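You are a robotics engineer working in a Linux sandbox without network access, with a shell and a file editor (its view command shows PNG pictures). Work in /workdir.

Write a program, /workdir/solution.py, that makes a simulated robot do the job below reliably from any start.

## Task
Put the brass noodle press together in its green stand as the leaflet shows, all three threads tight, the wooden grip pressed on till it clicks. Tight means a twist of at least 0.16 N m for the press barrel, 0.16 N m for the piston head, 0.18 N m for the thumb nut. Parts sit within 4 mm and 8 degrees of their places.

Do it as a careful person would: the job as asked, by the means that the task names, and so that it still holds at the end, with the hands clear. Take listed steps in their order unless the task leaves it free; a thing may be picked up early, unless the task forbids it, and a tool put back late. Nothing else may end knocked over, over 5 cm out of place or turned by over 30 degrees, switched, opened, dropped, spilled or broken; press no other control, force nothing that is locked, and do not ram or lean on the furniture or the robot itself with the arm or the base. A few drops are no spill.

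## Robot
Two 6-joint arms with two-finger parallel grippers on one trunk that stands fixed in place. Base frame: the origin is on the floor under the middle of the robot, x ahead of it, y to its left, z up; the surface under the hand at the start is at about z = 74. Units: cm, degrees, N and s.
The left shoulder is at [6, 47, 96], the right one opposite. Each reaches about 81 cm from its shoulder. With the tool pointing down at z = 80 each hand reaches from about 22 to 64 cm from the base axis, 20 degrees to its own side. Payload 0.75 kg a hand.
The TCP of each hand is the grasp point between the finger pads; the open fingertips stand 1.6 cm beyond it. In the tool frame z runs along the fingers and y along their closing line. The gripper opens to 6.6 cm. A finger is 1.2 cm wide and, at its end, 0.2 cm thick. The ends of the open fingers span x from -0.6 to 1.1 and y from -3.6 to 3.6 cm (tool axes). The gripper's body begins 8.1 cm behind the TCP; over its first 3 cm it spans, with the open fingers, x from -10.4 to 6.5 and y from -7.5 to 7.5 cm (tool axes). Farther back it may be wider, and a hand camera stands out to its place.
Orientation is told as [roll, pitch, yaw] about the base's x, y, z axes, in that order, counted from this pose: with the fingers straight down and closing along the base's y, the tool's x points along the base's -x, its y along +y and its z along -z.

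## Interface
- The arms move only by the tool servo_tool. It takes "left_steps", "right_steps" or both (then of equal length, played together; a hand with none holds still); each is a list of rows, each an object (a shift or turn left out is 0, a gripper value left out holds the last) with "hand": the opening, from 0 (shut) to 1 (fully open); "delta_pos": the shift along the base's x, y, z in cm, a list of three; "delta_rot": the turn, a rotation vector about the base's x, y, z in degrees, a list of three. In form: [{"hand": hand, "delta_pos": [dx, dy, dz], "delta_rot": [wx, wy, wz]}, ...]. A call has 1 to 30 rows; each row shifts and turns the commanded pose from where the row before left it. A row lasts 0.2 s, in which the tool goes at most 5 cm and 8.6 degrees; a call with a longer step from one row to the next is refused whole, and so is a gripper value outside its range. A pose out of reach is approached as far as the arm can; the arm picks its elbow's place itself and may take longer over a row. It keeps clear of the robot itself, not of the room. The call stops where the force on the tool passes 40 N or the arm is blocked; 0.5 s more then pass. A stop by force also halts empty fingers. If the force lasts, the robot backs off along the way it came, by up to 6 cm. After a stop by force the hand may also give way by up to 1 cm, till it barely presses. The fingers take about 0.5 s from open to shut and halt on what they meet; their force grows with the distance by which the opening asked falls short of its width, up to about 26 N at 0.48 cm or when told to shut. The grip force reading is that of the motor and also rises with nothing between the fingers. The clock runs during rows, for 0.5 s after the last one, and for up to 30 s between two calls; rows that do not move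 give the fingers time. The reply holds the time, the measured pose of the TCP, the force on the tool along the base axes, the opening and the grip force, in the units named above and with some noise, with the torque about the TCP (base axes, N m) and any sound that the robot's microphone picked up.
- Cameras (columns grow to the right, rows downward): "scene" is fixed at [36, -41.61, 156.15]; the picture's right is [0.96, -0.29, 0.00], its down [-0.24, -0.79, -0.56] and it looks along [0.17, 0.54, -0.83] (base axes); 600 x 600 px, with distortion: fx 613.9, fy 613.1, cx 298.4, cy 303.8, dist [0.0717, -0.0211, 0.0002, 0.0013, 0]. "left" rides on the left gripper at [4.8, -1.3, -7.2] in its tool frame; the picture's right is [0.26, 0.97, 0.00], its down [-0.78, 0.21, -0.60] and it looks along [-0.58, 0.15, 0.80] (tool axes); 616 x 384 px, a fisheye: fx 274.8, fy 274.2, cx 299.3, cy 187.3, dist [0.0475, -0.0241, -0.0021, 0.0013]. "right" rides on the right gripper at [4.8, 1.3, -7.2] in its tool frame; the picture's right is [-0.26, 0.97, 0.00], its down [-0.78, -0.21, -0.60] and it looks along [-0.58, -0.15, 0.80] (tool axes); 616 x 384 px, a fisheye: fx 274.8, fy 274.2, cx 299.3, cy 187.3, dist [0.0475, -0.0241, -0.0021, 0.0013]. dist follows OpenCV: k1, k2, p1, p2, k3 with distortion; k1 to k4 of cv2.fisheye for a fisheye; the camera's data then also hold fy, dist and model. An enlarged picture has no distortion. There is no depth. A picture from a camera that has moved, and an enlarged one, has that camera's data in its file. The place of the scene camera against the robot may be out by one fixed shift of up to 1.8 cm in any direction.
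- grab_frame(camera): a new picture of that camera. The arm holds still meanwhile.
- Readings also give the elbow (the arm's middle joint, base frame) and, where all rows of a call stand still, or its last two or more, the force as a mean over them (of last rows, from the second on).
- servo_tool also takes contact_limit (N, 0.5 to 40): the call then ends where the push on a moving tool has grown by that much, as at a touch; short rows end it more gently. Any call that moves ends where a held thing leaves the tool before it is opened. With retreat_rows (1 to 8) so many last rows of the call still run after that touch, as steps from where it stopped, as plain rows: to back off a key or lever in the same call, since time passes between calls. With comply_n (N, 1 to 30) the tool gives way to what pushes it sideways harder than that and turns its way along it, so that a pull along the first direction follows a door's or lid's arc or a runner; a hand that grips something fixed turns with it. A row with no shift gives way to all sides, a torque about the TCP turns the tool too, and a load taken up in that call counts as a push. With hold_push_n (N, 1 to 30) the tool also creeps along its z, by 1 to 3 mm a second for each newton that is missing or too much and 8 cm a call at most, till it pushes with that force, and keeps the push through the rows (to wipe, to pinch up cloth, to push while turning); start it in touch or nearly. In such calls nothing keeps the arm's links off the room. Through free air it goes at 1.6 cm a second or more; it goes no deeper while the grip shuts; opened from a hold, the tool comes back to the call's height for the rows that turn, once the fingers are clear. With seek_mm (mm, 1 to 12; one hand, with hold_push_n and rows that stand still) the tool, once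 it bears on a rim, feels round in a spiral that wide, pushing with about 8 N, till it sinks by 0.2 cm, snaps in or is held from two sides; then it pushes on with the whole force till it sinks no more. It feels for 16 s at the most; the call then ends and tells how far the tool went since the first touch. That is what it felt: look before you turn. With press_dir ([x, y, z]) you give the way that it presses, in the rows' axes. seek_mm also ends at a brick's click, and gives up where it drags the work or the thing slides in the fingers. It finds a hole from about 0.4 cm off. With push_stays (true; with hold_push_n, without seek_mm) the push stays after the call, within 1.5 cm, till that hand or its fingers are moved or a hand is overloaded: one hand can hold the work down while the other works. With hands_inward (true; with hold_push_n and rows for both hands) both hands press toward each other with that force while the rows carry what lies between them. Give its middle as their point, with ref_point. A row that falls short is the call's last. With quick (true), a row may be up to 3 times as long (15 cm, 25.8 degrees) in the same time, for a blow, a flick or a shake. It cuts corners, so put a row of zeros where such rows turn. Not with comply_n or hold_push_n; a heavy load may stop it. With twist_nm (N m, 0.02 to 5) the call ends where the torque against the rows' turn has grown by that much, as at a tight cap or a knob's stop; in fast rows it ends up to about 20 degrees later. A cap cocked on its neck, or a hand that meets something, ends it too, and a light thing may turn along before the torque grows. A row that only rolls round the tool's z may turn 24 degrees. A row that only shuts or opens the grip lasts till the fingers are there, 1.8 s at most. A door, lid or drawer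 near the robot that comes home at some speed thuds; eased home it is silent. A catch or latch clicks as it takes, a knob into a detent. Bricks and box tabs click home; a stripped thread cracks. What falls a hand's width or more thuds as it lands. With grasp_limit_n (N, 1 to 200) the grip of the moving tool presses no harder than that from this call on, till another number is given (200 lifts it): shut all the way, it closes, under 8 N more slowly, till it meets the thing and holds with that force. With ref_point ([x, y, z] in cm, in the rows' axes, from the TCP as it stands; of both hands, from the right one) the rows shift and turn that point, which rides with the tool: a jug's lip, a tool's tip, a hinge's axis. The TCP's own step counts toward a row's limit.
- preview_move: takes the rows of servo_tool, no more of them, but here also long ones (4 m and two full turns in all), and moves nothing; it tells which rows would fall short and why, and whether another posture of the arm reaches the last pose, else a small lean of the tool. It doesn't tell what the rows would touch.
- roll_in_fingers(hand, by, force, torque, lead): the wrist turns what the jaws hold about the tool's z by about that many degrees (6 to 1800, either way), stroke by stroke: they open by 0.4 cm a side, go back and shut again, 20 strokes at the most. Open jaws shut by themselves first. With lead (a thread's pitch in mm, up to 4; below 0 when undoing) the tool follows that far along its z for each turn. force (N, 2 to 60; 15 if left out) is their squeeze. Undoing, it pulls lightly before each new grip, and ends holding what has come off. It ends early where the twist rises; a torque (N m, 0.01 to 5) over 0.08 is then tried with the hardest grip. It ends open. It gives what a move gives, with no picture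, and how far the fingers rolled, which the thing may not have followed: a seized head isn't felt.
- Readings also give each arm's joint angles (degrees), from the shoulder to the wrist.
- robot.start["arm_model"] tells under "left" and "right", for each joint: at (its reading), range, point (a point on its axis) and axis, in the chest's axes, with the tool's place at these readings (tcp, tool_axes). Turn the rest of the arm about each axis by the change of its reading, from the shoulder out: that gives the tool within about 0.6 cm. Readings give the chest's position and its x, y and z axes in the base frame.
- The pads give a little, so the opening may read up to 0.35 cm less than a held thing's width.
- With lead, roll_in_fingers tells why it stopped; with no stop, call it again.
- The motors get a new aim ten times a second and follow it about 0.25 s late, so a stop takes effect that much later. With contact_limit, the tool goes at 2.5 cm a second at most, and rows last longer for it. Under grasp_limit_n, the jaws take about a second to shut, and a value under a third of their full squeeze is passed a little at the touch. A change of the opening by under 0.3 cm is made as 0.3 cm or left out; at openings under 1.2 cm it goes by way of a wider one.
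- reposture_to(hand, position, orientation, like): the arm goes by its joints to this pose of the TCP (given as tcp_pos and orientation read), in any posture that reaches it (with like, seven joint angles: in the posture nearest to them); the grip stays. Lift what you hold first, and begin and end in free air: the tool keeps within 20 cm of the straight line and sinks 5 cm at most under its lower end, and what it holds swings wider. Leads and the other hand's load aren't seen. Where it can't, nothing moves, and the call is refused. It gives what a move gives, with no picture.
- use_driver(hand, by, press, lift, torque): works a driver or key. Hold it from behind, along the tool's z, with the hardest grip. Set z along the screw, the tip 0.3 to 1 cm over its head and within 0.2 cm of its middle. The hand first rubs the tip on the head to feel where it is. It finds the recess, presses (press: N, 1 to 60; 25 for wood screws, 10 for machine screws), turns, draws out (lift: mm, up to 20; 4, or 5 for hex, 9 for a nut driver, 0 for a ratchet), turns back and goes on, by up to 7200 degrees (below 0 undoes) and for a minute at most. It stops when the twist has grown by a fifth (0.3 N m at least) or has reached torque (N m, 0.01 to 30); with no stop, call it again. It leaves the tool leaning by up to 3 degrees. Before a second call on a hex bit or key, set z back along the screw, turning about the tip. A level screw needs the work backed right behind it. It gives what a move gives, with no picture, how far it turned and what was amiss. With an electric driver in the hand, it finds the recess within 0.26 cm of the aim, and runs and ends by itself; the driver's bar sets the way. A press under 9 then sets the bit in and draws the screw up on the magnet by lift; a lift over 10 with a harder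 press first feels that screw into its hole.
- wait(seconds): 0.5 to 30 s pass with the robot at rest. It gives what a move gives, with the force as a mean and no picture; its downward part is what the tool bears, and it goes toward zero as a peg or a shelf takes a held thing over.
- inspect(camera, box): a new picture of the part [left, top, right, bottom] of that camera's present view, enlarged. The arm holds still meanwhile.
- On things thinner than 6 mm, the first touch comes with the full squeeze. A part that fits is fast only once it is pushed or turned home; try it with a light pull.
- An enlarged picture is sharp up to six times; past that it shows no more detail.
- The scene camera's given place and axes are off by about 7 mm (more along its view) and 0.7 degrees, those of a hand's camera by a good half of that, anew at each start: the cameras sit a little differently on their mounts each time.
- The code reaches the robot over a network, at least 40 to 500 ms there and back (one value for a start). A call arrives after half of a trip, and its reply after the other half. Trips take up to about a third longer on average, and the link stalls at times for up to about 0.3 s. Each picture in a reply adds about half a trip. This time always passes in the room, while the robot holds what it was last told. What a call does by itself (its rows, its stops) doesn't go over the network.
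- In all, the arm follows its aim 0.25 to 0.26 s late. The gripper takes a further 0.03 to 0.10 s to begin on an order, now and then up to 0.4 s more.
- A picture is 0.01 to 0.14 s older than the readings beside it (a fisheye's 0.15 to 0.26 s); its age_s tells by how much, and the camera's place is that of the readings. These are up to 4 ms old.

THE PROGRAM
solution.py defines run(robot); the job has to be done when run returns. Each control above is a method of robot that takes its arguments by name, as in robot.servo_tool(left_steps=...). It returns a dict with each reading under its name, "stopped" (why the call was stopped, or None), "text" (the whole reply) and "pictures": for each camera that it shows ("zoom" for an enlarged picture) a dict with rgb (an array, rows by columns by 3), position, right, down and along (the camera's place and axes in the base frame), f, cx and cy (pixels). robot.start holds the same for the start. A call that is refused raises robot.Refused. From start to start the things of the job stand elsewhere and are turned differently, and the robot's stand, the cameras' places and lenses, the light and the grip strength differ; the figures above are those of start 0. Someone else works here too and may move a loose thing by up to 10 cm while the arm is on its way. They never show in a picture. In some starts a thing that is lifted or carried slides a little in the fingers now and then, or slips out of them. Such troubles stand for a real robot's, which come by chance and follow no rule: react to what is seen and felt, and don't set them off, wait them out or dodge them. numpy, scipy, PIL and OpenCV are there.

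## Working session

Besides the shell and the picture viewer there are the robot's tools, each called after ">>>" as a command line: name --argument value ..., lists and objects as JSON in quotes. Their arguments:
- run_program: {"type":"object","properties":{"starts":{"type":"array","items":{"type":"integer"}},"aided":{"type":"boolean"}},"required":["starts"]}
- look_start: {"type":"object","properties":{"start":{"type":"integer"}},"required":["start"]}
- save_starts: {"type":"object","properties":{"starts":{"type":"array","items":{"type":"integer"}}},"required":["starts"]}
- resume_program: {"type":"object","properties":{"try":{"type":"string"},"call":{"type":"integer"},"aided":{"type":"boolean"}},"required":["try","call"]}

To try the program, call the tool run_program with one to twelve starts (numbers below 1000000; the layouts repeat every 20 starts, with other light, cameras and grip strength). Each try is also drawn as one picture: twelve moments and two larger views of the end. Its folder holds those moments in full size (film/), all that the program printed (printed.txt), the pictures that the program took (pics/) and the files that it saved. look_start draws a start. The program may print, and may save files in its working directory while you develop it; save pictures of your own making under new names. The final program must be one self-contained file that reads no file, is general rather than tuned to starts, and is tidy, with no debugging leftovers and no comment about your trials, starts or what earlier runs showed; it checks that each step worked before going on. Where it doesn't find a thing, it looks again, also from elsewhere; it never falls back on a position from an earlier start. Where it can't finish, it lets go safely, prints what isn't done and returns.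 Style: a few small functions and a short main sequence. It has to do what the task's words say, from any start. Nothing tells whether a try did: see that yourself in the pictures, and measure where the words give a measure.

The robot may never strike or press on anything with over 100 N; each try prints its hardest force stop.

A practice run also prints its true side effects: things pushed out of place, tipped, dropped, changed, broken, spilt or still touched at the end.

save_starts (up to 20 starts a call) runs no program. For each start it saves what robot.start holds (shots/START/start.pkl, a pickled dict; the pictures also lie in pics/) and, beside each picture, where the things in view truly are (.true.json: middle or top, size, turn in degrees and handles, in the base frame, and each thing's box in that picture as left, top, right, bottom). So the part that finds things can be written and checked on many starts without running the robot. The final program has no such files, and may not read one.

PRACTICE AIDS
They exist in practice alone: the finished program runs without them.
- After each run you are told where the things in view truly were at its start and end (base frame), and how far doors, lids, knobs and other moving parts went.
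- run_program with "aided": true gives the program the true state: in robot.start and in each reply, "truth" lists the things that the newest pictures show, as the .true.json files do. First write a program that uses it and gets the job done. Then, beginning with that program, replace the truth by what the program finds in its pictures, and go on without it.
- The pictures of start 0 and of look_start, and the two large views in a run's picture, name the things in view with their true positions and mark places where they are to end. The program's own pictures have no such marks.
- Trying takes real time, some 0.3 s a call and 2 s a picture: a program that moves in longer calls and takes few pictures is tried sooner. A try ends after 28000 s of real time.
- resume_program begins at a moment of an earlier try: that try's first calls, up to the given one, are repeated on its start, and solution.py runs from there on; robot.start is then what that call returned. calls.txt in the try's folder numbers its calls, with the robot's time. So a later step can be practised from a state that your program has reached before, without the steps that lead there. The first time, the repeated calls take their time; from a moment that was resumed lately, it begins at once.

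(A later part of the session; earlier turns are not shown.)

```bash
cd /workdir; cat src/f_job.py
```

```text
# ---------------------------------------------------------------- putting parts in place

@dataclass
class Part:
    base: str           # what it goes on
    seat: tuple         # where its foot rests once it is set down, in the axes of that thing
    leans: tuple        # how far the fingers may lean from plumb
    height: float       # how far over its foot they hold it
    back: float         # how far the TCP stays short of its axis
    width: float        # how wide it is there
    drop: float = 0.0   # how far over its seat the fingers have to let it go
    period: int = 5     # it fits again after a turn by so many degrees
    pitch: float = 0.0  # of its thread
    support: str = ""   # what it lies on, since it is too flat to be taken off the board by a leaning hand
    aside: float = 0.0  # how far from its axis the fingers hold it

    @property
    def opening(self):
        return min(self.width + 2.2, 6.6)


PARTS = {
    "ring": Part("stand", (0, 0, 1.4), (25, 35, 43), 1.4, 1.3, 5.76, drop=0.3, period=180),
    "disc": Part("ring", (0, 0, 0.3), (25, 35, 43), 0.2, 1.4, 4.8, drop=1.9, support="pedestal"),
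    "barrel": Part("ring", (0, 0, 1.1), (25, 35, 45), 7.8, 1.0, 4.96, pitch=0.2),
    "head": Part("barrel", (0, 0, 6.5), (43, 52), 2.5, 0.9, 5.78, pitch=0.2),
    "crank": Part("head", (0, 0, 10.1), (47, 51), 1.4, 0.9, 2.26, period=360),
    "washer": Part("head", (0, 0, 11.6), (43, 47), 0.5, 1.0, 2.16, drop=0.75, support="block"),
    "nut": Part("head", (0, 0, 12.5), (43, 47), 1.3, 0.9, 2.55, pitch=0.1),
    "grip": Part("crank", (5.2, 0, 0.8), (43, 52), 2.4, 0.6, 2.1),
}


def seat(bench, name, turn=0):
    """The pose of a part that is set down in its place."""
    part = PARTS[name]
    return pose(apply(bench[part.base].pose, part.seat), UP * (bearing(bench["stand"].pose[:, 0]) + turn))


def room(hand, T, points):
    """The least distance between the blocks of a hand at pose T and the given points."""
    points = apply(inv(T), points[norm(points - T[:3, 3], axis=1) < 22])
    return min(block.distance(points).min(initial=9) for block in hand)


def strain(arm, T, part, points):
    """Grows as coming down to a grasp nears the arm's limits or the given points; over 1 it is unsafe."""
    hands = gripper(part.width), gripper(part.opening)
    clear = min(room(hand, raised(T, dz), points) for hand in hands for dz in (0, 2, 5, 9))
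    return np.exp(-min(arm.ease(T), arm.ease(raised(T, 5))) / 8) + np.exp(-(clear + 0.3) / 0.5)


def grasps(bench, name, arm, lean):
    """The ways for an arm to take a part and bring it to its seat: (cost, arm, hand pose, turn in the seat)."""
    part, thing, goal = PARTS[name], bench[name], seat(bench, name)
    points, own = np.vstack([other.outline() for other in bench.others(name)]), thing.outline(1)
    grasp, place = apply(thing.pose, UP * part.height), apply(goal, UP * (part.height + part.drop))
    costs = {swing: strain(arm, leaning(place, lean, arm.facing(place) + swing, part.back), part, points)
             for swing in range(-90, 91, 5)}
    for heading in arm.facing(grasp) + np.arange(-110, 111, 5):
        T = leaning(grasp, lean, heading, part.back)
        cost = strain(arm, T, part, np.vstack([points, own]))
        swing = heading + bearing(goal[:, 0]) - bearing(thing.pose[:, 0]) - arm.facing(place)
        for turn in range(0, 360, part.period):
            yield cost + costs.get(5 * round(wrap(swing + turn) / 5), 9), arm, T, turn


def plan(bench, name):
    """The easiest grasp, by the nearer arm and with the part's usual lean unless that comes hard."""
    arms, options = sorted(bench.arms, key=lambda arm: norm(bench[name].pose[:3, 3] - arm.points[1])), []
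    for arm, lean in product(arms, PARTS[name].leans):
        options += grasps(bench, name, arm, lean)
        cost, *best = min(options, key=lambda option: option[0])
        if cost < 0.7:
            break
    if cost > 2:
        raise Trouble(f"no hand can bring the {name} to its place")
    return best


def in_sight(bench, name):
    return name in bench.things and bench.look(overlook(bench, bench[name].middle).camera, name, 0.6, 0.3, 0.2, 2)


def locate(bench, name):
    """Looks at a part from above; if it is not as it was last seen, it is sought nearby, then all over the board."""
    trusted, bench.lost = name not in bench.lost, bench.lost - {name}
    if trusted and in_sight(bench, name):
        return
    if name in bench.things and search_round(bench, name) and in_sight(bench, name):
        return
    for by_hand in (False, True):
        bench.things.pop(name, None)
        survey(bench, [name], by_hand)
        if in_sight(bench, name):
            return
    raise Trouble(f"the {name} is not to be seen")


def note_home(bench, name):
    """Notes where a part stands at first, and how its support lies, so that the fingers pass beside that."""
    thing, support = bench[name], PARTS[name].support
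    bench.homes[name] = pose(bench.on_board(thing.pose[:3, 3]), UP * bearing(thing.pose[:, 0]))
    if support:
        camera = overlook(bench, thing.middle).camera
        view = camera.view(camera.box(thing.outline(), 2))
        view.screens.append((thing.solids[0], thing.pose))
        height = Thing(support, np.eye(4)).outline()[:, 2].max()
        grain, turns = view.grain(thing.pose), [thing.pose @ pose(-UP * height, UP * yaw) for yaw in range(0, 180, 3)]
        bench.things[support] = Thing(support, max(turns, key=lambda T: view.agrees(grain, SHAPES[support], T)))
        bench.homes[name] = raised(bench.homes[name], height)


def take(bench, name, part, arm, T):
    """Comes down to a grasp by sight and shuts the fingers on the part."""
    thing = bench[name]
    take_turn(bench, arm).grip(part.opening)
    travel(bench, arm, raised(T, 4))
    for _ in range(2):
        before = thing.middle
        if not bench.look(arm.camera, name, 0.12, 0.08, 0.15, 0.5):
            raise Trouble(f"the {name} is no longer under the hand")
        T = pose(thing.middle - before) @ T
        point = apply(T, (0, 0, part.back))
        arm.settle(raised(T, 2), point + 2 * UP, 0.12)
    if arm.lower(T, point) > 1.2 or abs(arm.grip(0) + 0.1 - part.width) > 0.4:
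        raise Trouble(f"the fingers missed the {name}")
    thing.ride(arm)


def hand_over_seat(bench, name, turn, height):
    """The hand pose that has the held part plumb at a height over its seat, and the place of its foot then."""
    goal = raised(seat(bench, name, turn), height)
    return goal @ inv(bench[name].local), goal[:3, 3]


def set_down(bench, name, turn):
    """Lines the held part up over its seat by sight and lowers it as far as the fingers can; tells whether it did."""
    part, arm = PARTS[name], bench[name].hand
    rim = bench[part.base].outline()[:, 2].max() - seat(bench, name)[2, 3]
    for slack, within in ((1, 0.1), (0.15, 0.05)):
        if not bench.look(arm.camera, name, 0.25 * slack, 0.25 * slack, 3 * slack, 2 * slack):
            raise Trouble(f"the {name} is not seen in the hand")
        bench.look(arm.camera, part.base, 0.15 * slack, 0.05, 0.2, 2 * slack)
        arm.settle(*hand_over_seat(bench, name, turn, max(rim + 0.9, part.drop + 0.4)), within)
    if part.drop < rim:
        arm.lower(*hand_over_seat(bench, name, turn, part.drop))
    else:
        arm.settle(*hand_over_seat(bench, name, turn, part.drop), 0.06)
    bench.look(arm.camera, name, 0.15, 0.2, 2, 1)
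    return seated(bench, name, part.drop)


def seated(bench, name, height=0.0):
    T, goal, period = bench[name].pose, raised(seat(bench, name), height), PARTS[name].period
    miss = gap(goal, T)
    return norm(miss[:2]) < 0.35 and miss[2] < 0.3 and tilt_of(T) < 5 and abs(wrap(miss[5], period)) < 5


def press_home(bench, name):
    """Presses the held part down, a little harder with each step, till it is heard to snap on."""
    arm, place = bench[name].hand, seat(bench, name)[:3, 3]
    for _ in range(25):
        miss = place - bench[name].pose[:3, 3]
        arm.move(arm.shifted([*(0.8 * miss[:2]), -0.4]))
        if any(sound in arm.reply["text"] for sound in ("snap", "click")):
            return
    raise Trouble(f"the {name} does not click")


def place(bench, name, turn):
    part, thing, arm = PARTS[name], bench[name], bench[name].hand
    above = bench[part.base].outline()[:, 2].max() - seat(bench, name)[2, 3] + 3
    travel(bench, arm, hand_over_seat(bench, name, turn, above)[0])
    for _ in range(3):
        if set_down(bench, name, turn):
            break
        arm.go(raised(arm.pose, seat(bench, name)[2, 3] + above - thing.pose[2, 3]))
    else:
        raise Trouble(f"the {name} does not go into its place")
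    if name == "grip":
        press_home(bench, name)
        arm.go(raised(arm.pose, 0.05))
    thing.ride(None)
    thing.pose = seat(bench, name, turn)
    arm.grip(min(part.width + 1.5, 6.6))
    arm.go(raised(arm.pose, 2.5))
    if not (bench.look(arm.camera, name, 0.15, 0.15, 1, 2) and seated(bench, name)):
        raise Trouble(f"the {name} is not in its place")


# ---------------------------------------------------------------- mishaps

def lay(bench, thing, goal):
    """Sets a held part down at a pose on the board and lets it go."""
    arm, foot = thing.hand, goal[:3, 3]
    travel(bench, arm, raised(goal @ inv(thing.local), 3))
    bench.look(arm.camera, thing.name, 0.25, 0.25, 4, 2)
    T = goal @ inv(thing.local)
    arm.settle(raised(T, 1.2), foot + 1.2 * UP, 0.12)
    arm.lower(raised(T, -0.15), foot - 0.15 * UP)
    thing.ride(None)
    thing.pose = goal
    arm.grip(min(arm["opening"] + 1.5, 6.6))


def let_go(bench):
    """Leaves both hands empty and clear; a part that is still held goes back to where it was taken from."""
    for thing in bench.things.values():
        if thing.hand and thing.hand.grip(0) > 0.4:
            lay(bench, thing, thing.origin)
        elif thing.hand:
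            thing.ride(None)
            thing.pose = pose(bench.on_board(thing.pose[:3, 3]))
    for arm in bench.arms:
        if arm["opening"] < 6.4:
            arm.grip(min(arm["opening"] + 1.5, 6.6))
        park(bench, arm)
        arm.grip(6.6)


def ways_home(bench, name, part, arm):
    """The ways to take a fallen part and stand it up at its home, or else to lay it there with its top towards the
    arm, so that it can be stood up next: (cost, arm, hand pose, the part's new pose)."""
    thing, home = bench[name], bench.homes[name]
    axis, hold = thing.pose[:3, 2], apply(thing.pose, (part.aside, 0, part.height))
    points, own = np.vstack([other.outline() for other in bench.others(name)]), thing.outline()
    own = own[norm(own - hold, axis=1) > part.width / 2 + 1]
    body = np.vstack([block.hull.points + (0.7 * block.skin, 0, 0.7 * block.skin) for block in gripper(0)[2:]])
    goals = [(abs(wrap(yaw, part.period)) / 180, home @ pose(turn=UP * yaw)) for yaw in range(0, 360, 15)]
    goals += [(1.2 + abs(wrap(bearing(-T[:, 2]) - arm.facing(home[:3, 3]))) / 90, pose(home[:3, 3]) @ T)
              for tilt in TILTS[name] if 60 < abs(tilt) < 120 for T in stances(name, tilt, 30)]

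    def cost(T, shift):
        low = np.exp((bench["stand"].pose[2, 3] - apply(shift @ T, body)[:, 2].min()) / 0.7)
        return low if low > 1 else low + strain(arm, shift @ T, part, np.vstack([points, apply(shift, own)]))

    for heading, lean in product(bearing(axis) + np.arange(0, 360, 30), range(-55, 56, 5)):
        T = leaning(hold, lean, heading, part.back)
        skew = 10 * (axis @ T[:3, 1]) ** 2 + abs(lean) / 25 * max(axis[2], 0) ** 4
        if skew < 1 and (first := skew + cost(T, np.eye(4))) < 1.5:
            yield from ((first + extra + cost(T, goal @ inv(thing.pose)), arm, T, goal) for extra, goal in goals)


def put_back(bench, name):
    """Takes a fallen part as it lies, with the fingertips down on the board, and brings it home."""
    part = replace(PARTS[name], back=PARTS[name].back - 0.3)
    if name == "crank":
        part = replace(part, aside=5.2, height=2.7, width=0.8, back=0.9)
    ways = [way for arm in bench.arms for way in ways_home(bench, name, part, arm) if way[0] < 2.8]
    if not ways:
        raise Trouble(f"no hand can stand the {name} up")
    _, arm, T, goal = min(ways, key=lambda way: way[0])
    take(bench, name, part, arm, T)
    lay(bench, bench[name], goal)


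def press_flat(bench):
    """Strokes the disc from its high side to its low side, so that an edge caught on the ring drops in."""
    disc = bench["disc"]
    arm, downhill = overlook(bench, disc.middle), unit(disc.pose[:3, 2] * (1, 1, 0))
    point = disc.middle - 0.8 * downhill
    T = leaning(point, 26, arm.facing(point), 1.8)
    arm.grip(0)
    travel(bench, arm, raised(T, 3))
    arm.settle(raised(T, 1.5), point + 1.5 * UP, 0.15)
    arm.lower(raised(T, -0.6), point - 0.6 * UP)
    arm.move(*[arm.shifted(share * (1.6 * downhill - 1.8 * UP)) for share in np.linspace(0.1, 1, 10)])
    arm.go(raised(arm.pose, 4))
    arm.grip(6.6)
    bench.lost.add("disc")


def fit(bench, name):
    """Brings a part to its seat, unless it is there already; one that has fallen is first put right."""
    for _ in range(5):
        locate(bench, name)
        if name not in bench.homes:
            note_home(bench, name)
        T = bench[name].pose
        if seated(bench, name):
            return
        if name == "disc" and norm(gap(T, seat(bench, name))[:2]) < 1.5:
            press_flat(bench)
        elif tilt_of(T) > 10 or PARTS[name].support and T[2, 3] < bench.homes[name][2, 3] - 0.5:
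            put_back(bench, name)
        else:
            arm, T, turn = plan(bench, name)
            take(bench, name, PARTS[name], arm, T)
            return place(bench, name, turn)
    raise Trouble(f"the {name} does not come to lie right")


# ---------------------------------------------------------------- threads

THREAD = 0.62  # how far a threaded part sinks from its seat till it is tight
TWIST = 0.13   # N m, the rise that tells the end of a thread
NIP = 15       # a stroke so short that slipping fingers cannot tip the work


def plan_strokes(bench, name):
    """The arm, the lean and the first and last heading that give a long and safe stroke round a part."""
    part, options = PARTS[name], []
    points = np.vstack([thing.outline() for thing in bench.things.values()])
    axis, hand = apply(bench[name].pose, UP * (part.height - THREAD)), gripper(part.opening)
    points = points[norm(points - axis, axis=1) > part.width / 2 + 1]
    for arm, lean in product(bench.arms, range(30, 51, 2)):
        margins = []
        for heading in arm.facing(axis) + np.arange(45, -46, -15):
            T = leaning(axis, lean, heading, part.back)
            margin = min(arm.ease(T), arm.ease(raised(T, 2)), 15 * room(hand, T, points))
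            margins = margins + [margin] if margin > 3 else []
            if (span := 15 * (len(margins) - 1)) >= 30:
                options.append((span + 3 * min(margins), arm, lean, heading + span, heading))
    if not options:
        raise Trouble(f"no hand can turn the {name}")
    return max(options, key=lambda option: option[0])[1:]


@dataclass
class Wrench:
    """A leaning hand that works round the upright axis through a point of a threaded part."""
    name: str
    arm: Arm
    lean: float
    point: np.ndarray

    def at(self, heading, sink=0.0):
        return leaning(self.point - UP * sink, self.lean, heading, PARTS[self.name].back)

    def arc(self, turn, sink=0.0):
        """Joint aims for a turn from where the hand is. Sinking a little keeps the work down in its stand."""
        start, turns = bearing(self.arm.pose[:, 2]), np.linspace(0, turn, int(abs(turn) / 5) + 2)[1:]
        return self.arm.course([self.at(start + turn, sink * min(abs(turn) / 15, 1)) for turn in turns])

    def swing(self, heading):
        """Swings the open hand to a heading, again and with a truer aim if it ends off the axis."""
        arm, T = self.arm, self.at(heading)
        for _ in range(6):
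            if heading - bearing(arm.pose[:, 2]) < 10:
                arm.move(*self.arc(heading - 20 - bearing(arm.pose[:, 2])))
            arm.move(*self.arc(heading - bearing(arm.pose[:, 2])))
            miss = arm.miss(T, self.point)
            arm.trim += 0.6 * (arm.reach(T, arm.q) - arm.q)
            if norm(miss[:2]) < 0.25 and abs(miss[2]) < 0.25:
                return
        raise Trouble("the hand does not come back to the start of its stroke")

    def stroke(self, turn, **limit):
        """Grips the part, turns it clockwise and lets go: (degrees turned, whether the twist ended the stroke)."""
        arm, part = self.arm, PARTS[self.name]
        if abs(arm.grip(0) + 0.1 - part.width) > 0.4:
            raise Trouble(f"the fingers missed the {self.name}")
        before = arm.pose
        arm.send(self.arc(-turn, 0.3), **limit)
        turned, firm = -gap(before, arm.pose)[5], "torque" in str(arm.reply["stopped"])
        arm.grip(part.opening)
        return turned, firm


def sunk(bench, arm, name):
    """Looks how far a part has gone down its thread."""
    if not (bench.look(arm.camera, name, 0.15, 0.2, 0.3) and tilt_of(bench[name].pose) < 5):
        raise Trouble(f"the {name} is not seen upright in its place")
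    return seat(bench, name)[2, 3] - bench[name].pose[2, 3]


def run_down(wrench, first, last, rest):
    """Turns a part down the rest of its thread; tells whether the twist rose at two headings, or once it was due."""
    due, top, total = 360 * rest / PARTS[wrench.name].pitch, wrench.point, 0
    span, firm = first - last, False
    while total < 2 * due + 360:
        was_firm, (turned, firm) = firm, wrench.stroke(span, twist_nm=TWIST)
        if firm and (was_firm or total > due + 30):
            return True
        total, span = total + max(turned, NIP), NIP if firm else min(span + 10, first - last)
        wrench.point = top - UP * rest * total / max(due, total)
        wrench.swing(last + 20 if firm and turned < 30 else first)
    return False


def tighten(bench, name):
    """Screws a part down and nips it up with short strokes, in which the fingers slip at well over the twist asked."""
    part, thing = PARTS[name], bench[name]
    sunk(bench, overlook(bench, thing.pose[:3, 3]), name)
    arm, lean, first, last = plan_strokes(bench, name)
    wrench = Wrench(name, arm, lean, apply(thing.pose, UP * (part.height + 2.5)))
    take_turn(bench, arm).grip(part.opening)
    travel(bench, arm, wrench.at(first))
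    rest = max(THREAD - sunk(bench, arm, name), 0)
    wrench.point = apply(thing.pose, UP * part.height)
    arm.settle(wrench.at(first, -2), wrench.point + 2 * UP, 0.12)
    if arm.lower(wrench.at(first), wrench.point) > 0.5:
        raise Trouble(f"the fingers do not get down to the {name}")
    firm = run_down(wrench, first, last, rest)
    for _ in range(3):
        wrench.swing(first)
        wrench.stroke(NIP)
    arm.go(raised(arm.pose, 3))
    thing.pose = raised(thing.pose, -rest)
    if sunk(bench, arm, name) < THREAD / 2 or not firm:
        raise Trouble(f"the {name} is not tight")


# ---------------------------------------------------------------- the job

def attempt(step, bench, name):
    """Does a step, and after a mishap clears the hands and begins it anew."""
    for _ in range(4):
        try:
            return step(bench, name)
        except Trouble as trouble:
            print(f"{trouble}; trying again")
            bench.lost.add(name)
            let_go(bench)
    step(bench, name)


def run(robot):
    bench, to_do = Bench(robot), list(PARTS)
    try:
        seek_stand(bench)
        calibrate(bench)
        survey(bench, PARTS)
        for name, part in PARTS.items():
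            attempt(fit, bench, name)
            if part.pitch:
                attempt(tighten, bench, name)
            to_do.remove(name)
    except (Trouble, robot.Refused) as trouble:
        print(f"{trouble}. Not done: {', '.join(to_do)}")
    try:
        let_go(bench)
    except (Trouble, robot.Refused) as trouble:
        print(f"The hands are not clear: {trouble}")
```

```bash
cd /workdir; cat mk.sh res.sh; cat dev/wrap.py; cat dev/y2.py; cat dev/f4.py; cat dev/lib.py; cat dev/sub.py; cat dev/z2.py
```

```text
#!/bin/sh
# mk.sh [extra files]: builds solution.py from src, with development hooks if any file is named
cd /workdir; cat src/*.py "$@" > solution.py; python3 -m py_compile solution.py
#!/bin/sh
# res.sh statefile first last skipfit
cd /workdir; echo "STATE,FIRST,LAST,SKIP='/workdir/$1','$2','$3',${4:-0}" > /tmp/cfg.py; ./mk.sh dev/wrap.py /tmp/cfg.py dev/y2.py


# ======== development hooks
import pickle, time, builtins
np.set_printoptions(precision=2, suppress=True, linewidth=200)
NOTES = open("notes.txt", "w", buffering=1)
def note(*a): print(*a, file=NOTES)
class Log:
    def __init__(s, r): s.r = r; s.start = r.start; s.Refused = r.Refused; s.log = [('start', {}, {k: v for k, v in r.start.items() if k != 'pictures'})]; s.truth = {}; s.last = r.start
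    def __getattr__(s, n):
        def f(**k):
            o = getattr(s.r, n)(**k); s.log.append((n, k, {a: b for a, b in o.items() if a != 'pictures'})); s.last = o
            if 'pictures' in o and 'zoom' in o['pictures']: s.pic = {a: b for a, b in o['pictures']['zoom'].items() if a != 'rgb'}
            if o.get('truth'): s.truth = {x['name'].split()[-1]: x for x in o['truth']}
            ex = [l for l in o['text'].split('\n') if l and not l.startswith(('left_', 'right_', 'time_s', 'chest', 'truth')) and 'f, cx and cy' not in l and 'joints allow' not in l]
            if ex and n not in ('grab_frame', 'inspect'): note('   >>', len(s.log) - 1, n, ' | '.join(ex)[:300])
            return o
        return f
LOOKS = []; G = {}
HALF = dict(stand=1.05, ring=.75, disc=.1, barrel=4.2, head=6.45, crank=1.85, washer=.15, nut=.9, grip=2.25)
def error(bench, name, T=None):
    t = G['robot'].truth.get(name); T = bench[name].pose if T is None else T
    if not t: return None
    S = pose((51.1, 4, 74.9), UP * -90) @ inv(bench['stand'].pose) @ T if G.get('cal') else T
    c = apply(S, UP * HALF[name]); e = c - t['centre']
    if tilt_of(S) < 2: e[2] = S[2, 3] - t['foot_top_z'][0]
    return np.r_[e, wrap(bearing(S[:, 0]) - t['yaw'], 180) if name in ('ring', 'crank', 'stand') else 0, tilt_of(S), t['tilt']]
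_refine = refine
def refine(view, thing, T):
    out = _refine(view, thing, T); G['fit'] = (view.pose, view.screens, thing.pose, thing.doubt, T, out); return out
_look = Bench.look
def look(self, camera, name, *slack):
    before = self[name].pose; ok = _look(self, camera, name, *slack); r = G['robot']; T, doubt, match = G['fit'][-1]
    e = error(self, name, T)
    note(f"  look {len(r.log)-1} {camera.name} {name} {'held' if self[name].hand else ''} {ok} m={match:.2f} moved", gap(before, T), 'sd', np.sqrt(doubt.diagonal()[:3]), 'ERR', e)
    LOOKS.append(dict(call=len(r.log) - 1, cam=camera.name, name=name, held=bool(self[name].hand), ok=ok, pic=r.pic, view=G['fit'][0], prior=G['fit'][2], doubt=G['fit'][3], start=G['fit'][4], T=T, match=match,
        others={t.name: t.pose for t in self.others(name)}, hand=camera.arm.pose if camera.arm else None, opening=float(camera.arm['opening']) if camera.arm else None, q=camera.arm.q if camera.arm else None,
        truth=r.truth.get(name), stand=self['stand'].pose, cal=G.get('cal'), err=e))
    return ok
Bench.look = look
def traced(f, after=None):
    def g(*a, **k):
        r = G['robot']; t0 = time.time(); n0 = len(r.log) - 1
        if len(a) > 1 and isinstance(a[1], str): G['part'] = a[1]
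        args = [x if isinstance(x, (str, int, float, bool)) else getattr(x, 'side', '') for x in a]
        note(f"{f.__name__} {args} call {n0} t={r.log[-1][2].get('time_s')}")
        try: out = f(*a, **k)
        except Trouble as e:
            note(f"{f.__name__} TROUBLE {e} call {len(r.log)-1}"); raise
        if after: after(out, *a)
        return out
    return g
def after_cal(out, bench):
    G['cal'] = True
    for a in bench.arms: note('  ', a.side, 'off', a.offset, 'mount', gap(a.camera.given, a.camera.mount))
    note('   stand', gap(pose((51.1, 4, 74.9), UP * -90), bench['stand'].pose))
def after_survey(out, bench, names, *a):
    S = pose((51.1, 4, 74.9), UP * -90) @ inv(bench['stand'].pose)
    for n in names: note('   found', n, (apply(S, bench[n].pose[:3, 3]), round(bearing((S @ bench[n].pose)[:, 0]))) if n in bench.things else None)
def keep(tag):
    def f(out, bench, *a):
        state = dict(things={n: (t.local, t.doubt, t.hand and t.hand.side, getattr(t, 'origin', None)) for n, t in bench.things.items()}, spots=bench.spots, homes=bench.homes, scene=bench.scene.mount,
            arms={a.side: (a.offset, a.trim, a.aim, a.q, a.camera.given, a.camera.mount, {k: v for k, v in a.reply.items() if k != 'pictures'}) for a in bench.arms})
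        pickle.dump(state, open(f"state_{len(G['robot'].log)-1}_{tag}_{a[0] if a and isinstance(a[0], str) else ''}.pkl", 'wb'))
    return f
_calibrate = calibrate; calibrate = traced(calibrate, after_cal); survey = traced(survey, lambda *a: (after_survey(*a), keep('survey')(*a)))
locate = traced(locate); fit = traced(fit, keep('fit')); tighten = traced(tighten, keep('tight')); take = traced(take); put_back = traced(put_back, keep('back')); lay = traced(lay); press_flat = traced(press_flat); search_round = traced(search_round, lambda o, b, n: note('   search', o, b[n].middle, 'tilt', round(tilt_of(b[n].pose)), 'dir', round(bearing(b[n].pose[:, 2])), tr())); place = traced(place); set_down = traced(set_down, lambda o, *a: note('   seated', o)); let_go = traced(let_go)
plan = traced(plan, lambda o, *a: note('   plan', o[0].side, 'heading', round(bearing(o[1][:, 2])), 'turn', o[2]))
plan_strokes = traced(plan_strokes, lambda o, *a: note('   strokes', o[0].side, o[1], round(o[2]), round(o[3])))
def arm_traced(name, show):
    f = getattr(Arm, name)
    def g(self, *a, **k):
        n0 = len(G['robot'].log); out = f(self, *a, **k); G.get('quiet') or note(f"    {name} {self.side} calls {n0}-{len(G['robot'].log)-1}", *show(self, out, *a, **k)); return out
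    setattr(Arm, name, g)
arm_traced('settle', lambda s, o, T, p, w: ('miss', s.miss(T, p), 'rot', gap(s.pose, T)[3:]))
arm_traced('lower', lambda s, o, T, p: ('miss', s.miss(T, p), 'F', s['force']))
arm_traced('grip', lambda s, o, w: (w, '->', o, tr()))
def tr():
    t = G['robot'].truth.get(G.get('part')); return f"TRUE {t['centre']} yaw {t['yaw']} tilt {t['tilt']}" if t else ''
def yaws(): return {n: t['yaw'] for n, t in G['robot'].truth.items() if n in ('ring', 'barrel', 'head', 'crank', 'nut')}
_stroke, _swing = Wrench.stroke, Wrench.swing
def stroke(self, turn, **k):
    r = G['robot']; n0 = len(r.log); y0 = yaws(); h = bearing(self.arm.pose[:, 2]); G['quiet'] = True
    try: out = _stroke(self, turn, **k)
    finally: G['quiet'] = False
    y1 = yaws(); names = ['nut', 'crank', 'head', 'barrel', 'ring'][{'nut': 0, 'head': 2, 'barrel': 3}[self.name]:]
    t = {x['name'].split()[-1]: x for x in r.log[-2][2].get('truth', [])}.get(self.name, {})
    note(f"    stroke {n0 + 1} {self.name} {self.arm.side} from {h:.0f} asked {turn:.0f} {k.get('twist_nm', '-')} hand {out[0]:.0f} {'STOP' if out[1] else ''} |", *[f"{n} {wrap(y0[n] - y1[n]):.0f}" for n in names if n in y0 and n in y1],
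         '| tilt', t.get('tilt'), t.get('centre'), 'miss', self.arm.miss(self.at(bearing(self.arm.pose[:, 2])), self.point), 'grip', r.log[n0][2].get(self.arm.side + '_gripper_force'))
    return out
def swing(self, heading):
    n0 = len(G['robot'].log); _swing(self, heading); n = len(G['robot'].log) - n0
    if n > 1: note(f"      swing to {heading:.0f} took {n}", self.arm.miss(self.at(heading), self.point), 'trim', self.arm.trim)
Wrench.stroke, Wrench.swing = stroke, swing
_go = Arm.go
def go(self, *path):
    _go(self, *path); GOES.append((len(G['robot'].log) - 1, self.side, gap(self.pose, path[-1]), self.q, self.trim.copy()))
Arm.go = go; GOES = []
_send = Arm.send
def send(self, aims, hand=None, **k):
    out = _send(self, aims, hand, **k); SENDS.append((len(G['robot'].log) - 1, self.side, self.aim, self.q, self.trim.copy())); return out
Arm.send = send; SENDS = []
_run = run
def run(robot):
    robot = G['robot'] = Log(robot); t0 = time.time(); pickle.dump(robot.start, open('start.pkl', 'wb'))
    try: (globals().get('experiment') or _run)(robot)
    finally:
        pickle.dump(robot.log, open('log.pkl', 'wb')); pickle.dump(SENDS, open('sends.pkl', 'wb')); pickle.dump(GOES, open('goes.pkl', 'wb')); pickle.dump(LOOKS, open('looks.pkl', 'wb')); print('calls', len(robot.log), 'real', round(time.time() - t0))
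def restore(robot, path):
    state = pickle.load(open(path, 'rb')); first = pickle.load(open(state_start(path), 'rb'))
    start = robot.start; robot.start = first; bench = Bench(robot); robot.start = start
    bench.spots, bench.scene.mount = state['spots'], state['scene']; G['cal'] = True; bench.homes = state.get('homes', {})
    for a in bench.arms: a.offset, a.trim, a.aim, a.q, a.camera.given, a.camera.mount, a.reply = state['arms'][a.side]
    for n, (T, doubt, hand, origin) in state['things'].items():
        t = bench.things[n] = Thing(n, T, 1, 1, 1); t.doubt = doubt; t.origin = origin; t.hand = next((a for a in bench.arms if a.side == hand), None)
    return bench
def state_start(path): return path.rsplit('/', 1)[0] + '/start.pkl'

def experiment(robot):
    bench = restore(robot, STATE); left = list(PARTS)[list(PARTS).index(FIRST):]
    try:
        for name in left:
            if not (name == FIRST and SKIP): attempt(fit, bench, name)
            if PARTS[name].pitch: attempt(tighten, bench, name)
            if name == LAST: break
        let_go(bench)
    except Trouble as trouble: print(trouble)
exec(open('/workdir/dev/lib.py').read())
# offline: can fallen parts be put back, for all directions?
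order=list(PARTS)
for name in sys.argv[1:]:
    prev=order[order.index(name)-1]; f=sorted(glob.glob(f'runs/037_start3/state_*_{prev}.pkl'),key=lambda f:int(f.split('state_')[1].split('_')[0]))[-1]
    bench=restore(f); home=bench[name].pose; z=bench['stand'].pose[2,3]
    bench.homes[name]=pose((*home[:2,3],z+{'disc':1,'washer':.8}.get(name,0)),UP*bearing(home[:,0]))
    part = replace(PARTS[name], back=PARTS[name].back - 0.3)
    if name == "crank": part = replace(part, aside=5.2, height=2.7, width=0.8, back=0.9)
    for tilt in TILTS[name]+((0.01,) if PARTS[name].support else ()):
        for S in stances(name,tilt,60 if tilt>1 or tilt<0 else 360):
            t0=time.time(); bench[name].pose=pose((home[0,3]+1,home[1,3]-2,z))@S
            ways=[w for a in bench.arms for w in ways_home(bench,name,part,a)]
            if not ways: print(name,tilt,round(bearing(S[:,2])),'none'); continue
            c,arm,T,goal=min(ways,key=lambda w:w[0]); P=goal@inv(bench[name].pose)@T
            d=lambda T:f"lean {180-tilt_of(T):.0f} head {bearing(T[:,2]):.0f} cam {'down' if T[2,0]<0 else 'up'} ease {arm.ease(T):.0f}"
            print(name,tilt,'top to',round(bearing(S[:,2])),f'cost {c:.2f}',arm.side,'|',d(T),'|',d(P),'| goal tilt',round(tilt_of(goal)),'yaw',round(bearing(goal[:,0])),f'{time.time()-t0:.0f}s',flush=True)
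import pickle,json,time,glob,sys,os,types
exec(''.join(open(f).read() for f in sorted(glob.glob('/workdir/src/*.py'))))
np.set_printoptions(precision=2,suppress=True,linewidth=200)
TRUE=dict(ring=(48.1,20,74.9,-80),disc=(48.1,31,75.9,-90),crank=(47.1,-13.2,74.9,-78),washer=(47.1,-24,75.7,-90),barrel=(61.1,24,74.9,-105),head=(62.1,-13,74.9,-90),nut=(55.1,-24,74.9,-90),grip=(63.1,-24,74.9,-90),stand=(51.1,4,74.9,-90))
TP={k:pose(v[:3],(0,0,v[3])) for k,v in TRUE.items()}
def load(f):
    p=json.load(open(f.replace('.png','.json'))); p['rgb']=cv2.imread(f)[...,::-1].copy(); return p
def draw(v,solids,T,im=None,col=(0,255,255)):
    if im is None: im=np.clip(v.image,0,255).astype(np.uint8)[...,::-1].copy()
    P,n=v.edges(solids,T,v.screens)
    for p in v.pixels(apply(T,P)):
        if abs(p).max()<5000: cv2.circle(im,tuple(np.round(p*16).astype(int)),16,col,-1,cv2.LINE_AA,4)
    return im
def label(im,t):
    cv2.putText(im,t,(4,22),0,.7,(0,0,0),4,cv2.LINE_AA); cv2.putText(im,t,(4,22),0,.7,(255,255,255),1,cv2.LINE_AA); return im
def mont(ims,cols,size=400,out='/tmp/m.png'):
    ims=[cv2.resize(np.pad(i,((0,max(i.shape[:2])-i.shape[0]),(0,max(i.shape[:2])-i.shape[1]),(0,0))),(size,size),interpolation=cv2.INTER_AREA) for i in ims]; ims+=[ims[0]*0]*(-len(ims)%cols)
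    cv2.imwrite(out,np.vstack([np.hstack(ims[i:i+cols]) for i in range(0,len(ims),cols)]))
def fake(n): return types.SimpleNamespace(start=pickle.load(open(f'/workdir/shots/{n}/start.pkl','rb')))
def restore(path):
    state=pickle.load(open(path,'rb')); own=path.rsplit('/',1)[0]+'/start.pkl'; bench=Bench(types.SimpleNamespace(start=pickle.load(open(own,'rb'))) if os.path.exists(own) else fake(int(path.split('_start')[1].split('/')[0])))
    bench.spots, bench.scene.mount = state['spots'], state['scene']; bench.homes=state.get('homes',{})
    for a in bench.arms: a.offset, a.trim, a.aim, a.q, a.camera.given, a.camera.mount, a.reply = state['arms'][a.side]
    for n, (T, doubt, hand, origin) in state['things'].items():
        t = bench.things[n] = Thing(n, T, 1, 1, 1); t.doubt = doubt; t.origin = origin; t.hand = next((a for a in bench.arms if a.side == hand), None)
    return bench
def sub(f,a,b):
    f='/workdir/src/'+f; s=open(f).read(); assert s.count(a)==1,(f,s.count(a),a); open(f,'w').write(s.replace(a,b))
def between(f,a,b,new):
    f='/workdir/src/'+f; s=open(f).read(); i=s.index(a); j=s.index(b,i) if b else len(s); open(f,'w').write(s[:i]+new+s[j:])

def experiment(robot):
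    bench = Bench(robot); seek_stand(bench); calibrate(bench); survey(bench, PARTS)
    B = robot.start['left_tcp_pos'][0] != 37.59 and int(robot.start['left_tcp_pos'][0] * 100) % 2
    print('variant', B); shots = []
    # name: (pitch, roll, yaw, shift, height)
    plans = dict(disc=(0, 0, 0, (0, 3.2, 0), 1.2), barrel=(-42, 0, 50, (0, 0, 0), 1), head=(-42, 0, -40, (-1, 0, 0), 1), crank=(0, 70, -20, (0, 0, 0), 4),
                 washer=(0, 0, 0, (0, -1.0, 0), 1.2), nut=(-80, 0, 0, (0, -4, 0), 2), grip=(-42, 0, -40, (0, -2, 0), 1))
    if B: plans = dict(disc=(0, 0, 0, (5, 0, 0), 1.2), barrel=(35, 0, 0, (2, 0, 0), 3), head=(32, 0, 0, (3, 0, 0), 4), crank=(0, -70, -40, (0, 0, 0), 4),
                 washer=(0, 0, 0, (0, -3.5, 0), 1.2), nut=(-80, 0, -60, (0, -4, 0), 2), grip=(35, 0, -30, (0, -3, 0), 4))
    homes = {}
    for name, (pitch, roll, yaw, shift, height) in plans.items():
        try:
            arm = locate(bench, name); homes[name] = bench[name].pose
            if name == 'washer': find_block(bench, arm)
            if name == 'disc': bench.things['pedestal'] = Thing('pedestal', raised(bench[name].pose, -1), 1, 1, 1)
            pick(bench, name); thing = bench[name]; arm = thing.hand; P = thing.pose; H = arm.pose
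            ahead = unit(H[:3, 2] * (1, 1, 0)); side = np.cross(UP, ahead)
            R = pose(turn=UP * yaw) @ pose(turn=ahead * roll) @ pose(turn=-side * pitch)
            S = pose(P[:3, 3] + shift) @ R @ pose(-P[:3, 3]) @ P
            S = raised(S, bench['stand'].pose[2, 3] + height - Thing(name, S, 1, 1, 1).outline()[:, 2].min())
            T = S @ inv(thing.local)
            arm.go(raised(H, 8), raised(T, 8), T); thing.ride(None); arm.grip(6.6); arm.go(raised(arm.pose, 5))
        except Trouble as e:
            print(name, e); bench[name].ride(None); arm.grip(6.6)
        print(name, robot.truth.get(name)); thing.pose = homes[name]
    for name in plans:
        for rise in (6, 0):
            arm = overlook(bench, homes[name][:3, 3], rise); c = arm.camera
            box = c.box(homes[name][:3, 3] + np.array([(12, 0, 0), (-12, 0, 0), (0, 12, 0), (0, -12, 0)]), 3)
            v = c.view(box); shots.append(dict(name=name, rise=rise, pic=robot.last['pictures']['zoom'], pose=v.pose, hand=arm.pose, truth=robot.truth))
    pickle.dump((shots, homes), open('shots.pkl', 'wb')); keep('fallen')(None, bench)
```

```bash
cd /workdir; ls runs | tail -40; ls runs/039*; cat dev/show.py
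```

```text
021_start6
022_start6
023_start6
024_start6
025_start6
026_start6
027_start6
028_start6
029_start10
030_start11
031_start11
032_start11
033_start11
033_start12
033_start13
034_start13
035_start13
036_start0
036_start14
036_start15
036_start16
036_start17
036_start2
036_start4
036_start7
037_start0
037_start1
037_start16
037_start17
037_start18
037_start19
037_start3
037_start4
037_start5
037_start7
037_start8
037_start9
038_start19
039_start1
039_start9
runs/039_start1:
calls.txt
film
film.png
goes.pkl
log.pkl
looks.pkl
notes.txt
pics
printed.txt
sends.pkl
shots.pkl
solution.py
start.pkl
state_184_fallen_.pkl
state_42_survey_.pkl

runs/039_start9:
calls.txt
film
film.png
goes.pkl
log.pkl
looks.pkl
notes.txt
pics
printed.txt
sends.pkl
solution.py
start.pkl
state_42_survey_.pkl
exec(open('/workdir/dev/lib.py').read())
_o={}
def pic_of(run,pic):
    if run not in _o:
        _o[run]={}
        for f in sorted(glob.glob(run+'/pics/*_zoom.json')):
            j=json.load(open(f)); _o[run][(*j['position'],j['cx'],j['cy'],j['age_s'])]=f[:-4]+'png'
    return _o[run][(*map(float,pic['position']),pic['cx'],pic['cy'],pic['age_s'])]
def view_of(run,L):
    p=dict(L['pic']); p['rgb']=cv2.imread(pic_of(run,p))[...,::-1].copy()
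    sc=[(f,L['hand']) for f in gripper(L['opening'])[:2]] if L['hand'] is not None else []
    return View(p,L['view'],sc+[(s,T) for n,T in L['others'].items() for s in SHAPES[n]])
def looks(pat):
    out=[]
    for run in sorted(glob.glob('/workdir/runs/'+pat+'*')):
        if os.path.exists(run+'/looks.pkl'): out+=[dict(L,run=run) for L in pickle.load(open(run+'/looks.pkl','rb'))]
    return out
if __name__=='__main__' and 'show' in sys.argv[0]:
    a,b=int(sys.argv[2]),int(sys.argv[3]); ims=[]
    for L in looks(sys.argv[1]):
        if a<=L['call']<=b:
            v=view_of(L['run'],L); ims.append(label(draw(v,SHAPES[L['name']],L['T']),f"{L['call']} {L['name']} {L['match']:.2f}"))
    cols=int(sys.argv[4]) if len(sys.argv)>4 else 4
    mont(ims,cols,int(sys.argv[5]) if len(sys.argv)>5 else 400)
```

```bash
cd /workdir; for d in runs/0[12]*_start* runs/03*_start*; do f=$d/notes.txt; [ -f $f ] && grep -n -i "TROUBLE" $f | sed "s|^|$(basename $d) |" | cut -c1-220; done | grep -v "^.*attempt" | awk '!s[$0]++' | grep -v "fit TROUBLE" | head -70
```

```text
030_start11 16:calibrate TROUBLE the right arm was stopped: stopped in row 4 (right hand): the force on the tool passed its limit at 50 N (the readings are from after the stop); the commanded pose is now the measured one
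031_start11 106:place TROUBLE the barrel is not in its place call 185
031_start11 152:place TROUBLE the barrel does not go into its place call 270
031_start11 167:pick TROUBLE the barrel is not to be seen call 315
031_start11 179:pick TROUBLE the barrel is not to be seen call 349
032_start11 91:tighten TROUBLE the barrel is not tight call 98
033_start11 88:pick TROUBLE the barrel is no longer under the hand call 121
033_start11 101:pick TROUBLE the left arm cannot reach [65. 19. 91.] call 138
033_start11 111:pick TROUBLE the left arm cannot reach [65. 19. 91.] call 144
033_start11 121:pick TROUBLE the left arm cannot reach [64. 19. 91.] call 150
033_start12 43:place TROUBLE the left arm was stopped: stopped in row 6 (left hand): the held thing left the tool; the commanded pose is now the measured one call 57
033_start12 118:place TROUBLE the left arm was stopped: stopped in row 5 (left hand): the held thing left the tool; the commanded pose is now the measured one call 158
033_start12 244:tighten TROUBLE the right arm cannot reach [ 51.   4. 100.] call 308
033_start13 200:tighten TROUBLE the right arm cannot reach [ 52.   3. 100.] call 252
034_start13 39:tighten TROUBLE the fingers missed the head call 38
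035_start13 109:pick TROUBLE the crank is no longer under the hand call 107
036_start0 304:set_down TROUBLE the right arm was stopped: out of reach call 355
036_start0 305:place TROUBLE the right arm was stopped: out of reach call 355
036_start0 309:let_go TROUBLE the right arm cannot reach [ 50.   4. 112.] call 356
036_start14 119:tighten TROUBLE the fingers missed the barrel call 173
036_start15 335:set_down TROUBLE the washer is not seen in the hand call 403
036_start15 336:place TROUBLE the washer is not seen in the hand call 403
036_start16 346:place TROUBLE the washer does not go into its place call 456
036_start17 349:set_down TROUBLE the right arm was stopped: stopped in row 6 (right hand): the force on the tool passed its limit at 40 N (the readings are from after the stop); the commanded pose is now the measured one
036_start17 350:place TROUBLE the right arm was stopped: stopped in row 6 (right hand): the force on the tool passed its limit at 40 N (the readings are from after the stop); the commanded pose is now the measured one ca
036_start17 380:locate TROUBLE the washer is not to be seen call 504
036_start17 403:locate TROUBLE the washer is not to be seen call 532
036_start17 426:locate TROUBLE the washer is not to be seen call 560
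036_start17 449:locate TROUBLE the washer is not to be seen call 588
036_start2 36:pick TROUBLE the ring is no longer under the hand call 49
036_start2 295:tighten TROUBLE the hand does not come back to the start of its stroke call 355
036_start4 272:tighten TROUBLE the hand does not come back to the start of its stroke call 327
036_start4 281:tighten TROUBLE the right arm was stopped: stopped in row 27 (right hand): the force on the tool passed its limit at 40 N (the readings are from after the stop); the commanded pose is now the measured one 
036_start4 295:tighten TROUBLE the head is not seen upright in its place call 339
036_start4 309:tighten TROUBLE the head is not seen upright in its place call 346
036_start4 323:tighten TROUBLE the head is not seen upright in its place call 353
036_start7 282:tighten TROUBLE the head is not tight call 356
036_start7 291:tighten TROUBLE the right arm was stopped: out of reach call 361
036_start7 300:tighten TROUBLE the right arm was stopped: stopped in row 27 (right hand): the force on the tool passed its limit at 40 N (the readings are from after the stop); the commanded pose is now the measured one 
036_start7 313:tighten TROUBLE the right arm was stopped: stopped in row 26 (right hand): the force on the tool passed its limit at 40 N (the readings are from after the stop); the commanded pose is now the measured one 
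036_start7 329:tighten TROUBLE the right arm was stopped: out of reach call 378
036_start7 334:let_go TROUBLE the right arm was stopped: out of reach call 380
037_start1 88:pick TROUBLE the barrel is no longer under the hand call 112
037_start18 69:place TROUBLE the left arm was stopped: stopped in row 9 (left hand): the held thing left the tool; the commanded pose is now the measured one call 90
037_start18 85:locate TROUBLE the disc is not to be seen call 131
037_start18 98:pick TROUBLE the disc is no longer under the hand call 141
037_start18 111:pick TROUBLE the disc is no longer under the hand call 151
037_start18 124:pick TROUBLE the disc is no longer under the hand call 161
037_start4 80:place TROUBLE the disc is not in its place call 107
037_start4 99:pick TROUBLE the fingers missed the disc call 124
037_start4 118:pick TROUBLE the fingers missed the disc call 143
037_start4 137:pick TROUBLE the fingers missed the disc call 160
037_start4 156:pick TROUBLE the fingers missed the disc call 182
037_start7 95:place TROUBLE the left arm was stopped: stopped in row 5 (left hand): the held thing left the tool; the commanded pose is now the measured one call 142
037_start7 281:pick TROUBLE the nut is no longer under the hand call 492
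037_start7 298:pick TROUBLE the nut is no longer under the hand call 515
037_start7 312:pick TROUBLE the nut is no longer under the hand call 525
037_start7 326:pick TROUBLE the nut is no longer under the hand call 535
037_start7 340:pick TROUBLE the nut is no longer under the hand call 545
037_start8 180:place TROUBLE the right arm was stopped: stopped in row 6 (right hand): the held thing left the tool; the commanded pose is now the measured one call 298
037_start8 294:place TROUBLE the right arm was stopped: stopped in row 5 (right hand): the held thing left the tool; the commanded pose is now the measured one call 532
037_start8 309:pick TROUBLE the crank is no longer under the hand call 544
037_start8 328:pick TROUBLE the fingers missed the crank call 567
037_start8 347:pick TROUBLE the fingers missed the crank call 594
037_start8 361:pick TROUBLE the crank is no longer under the hand call 605
039_start1 58:plan TROUBLE no hand can bring the head to its place call 81
039_start1 59:pick TROUBLE no hand can bring the head to its place call 81
039_start9 56:locate TROUBLE the left arm was stopped: out of reach call 81
```

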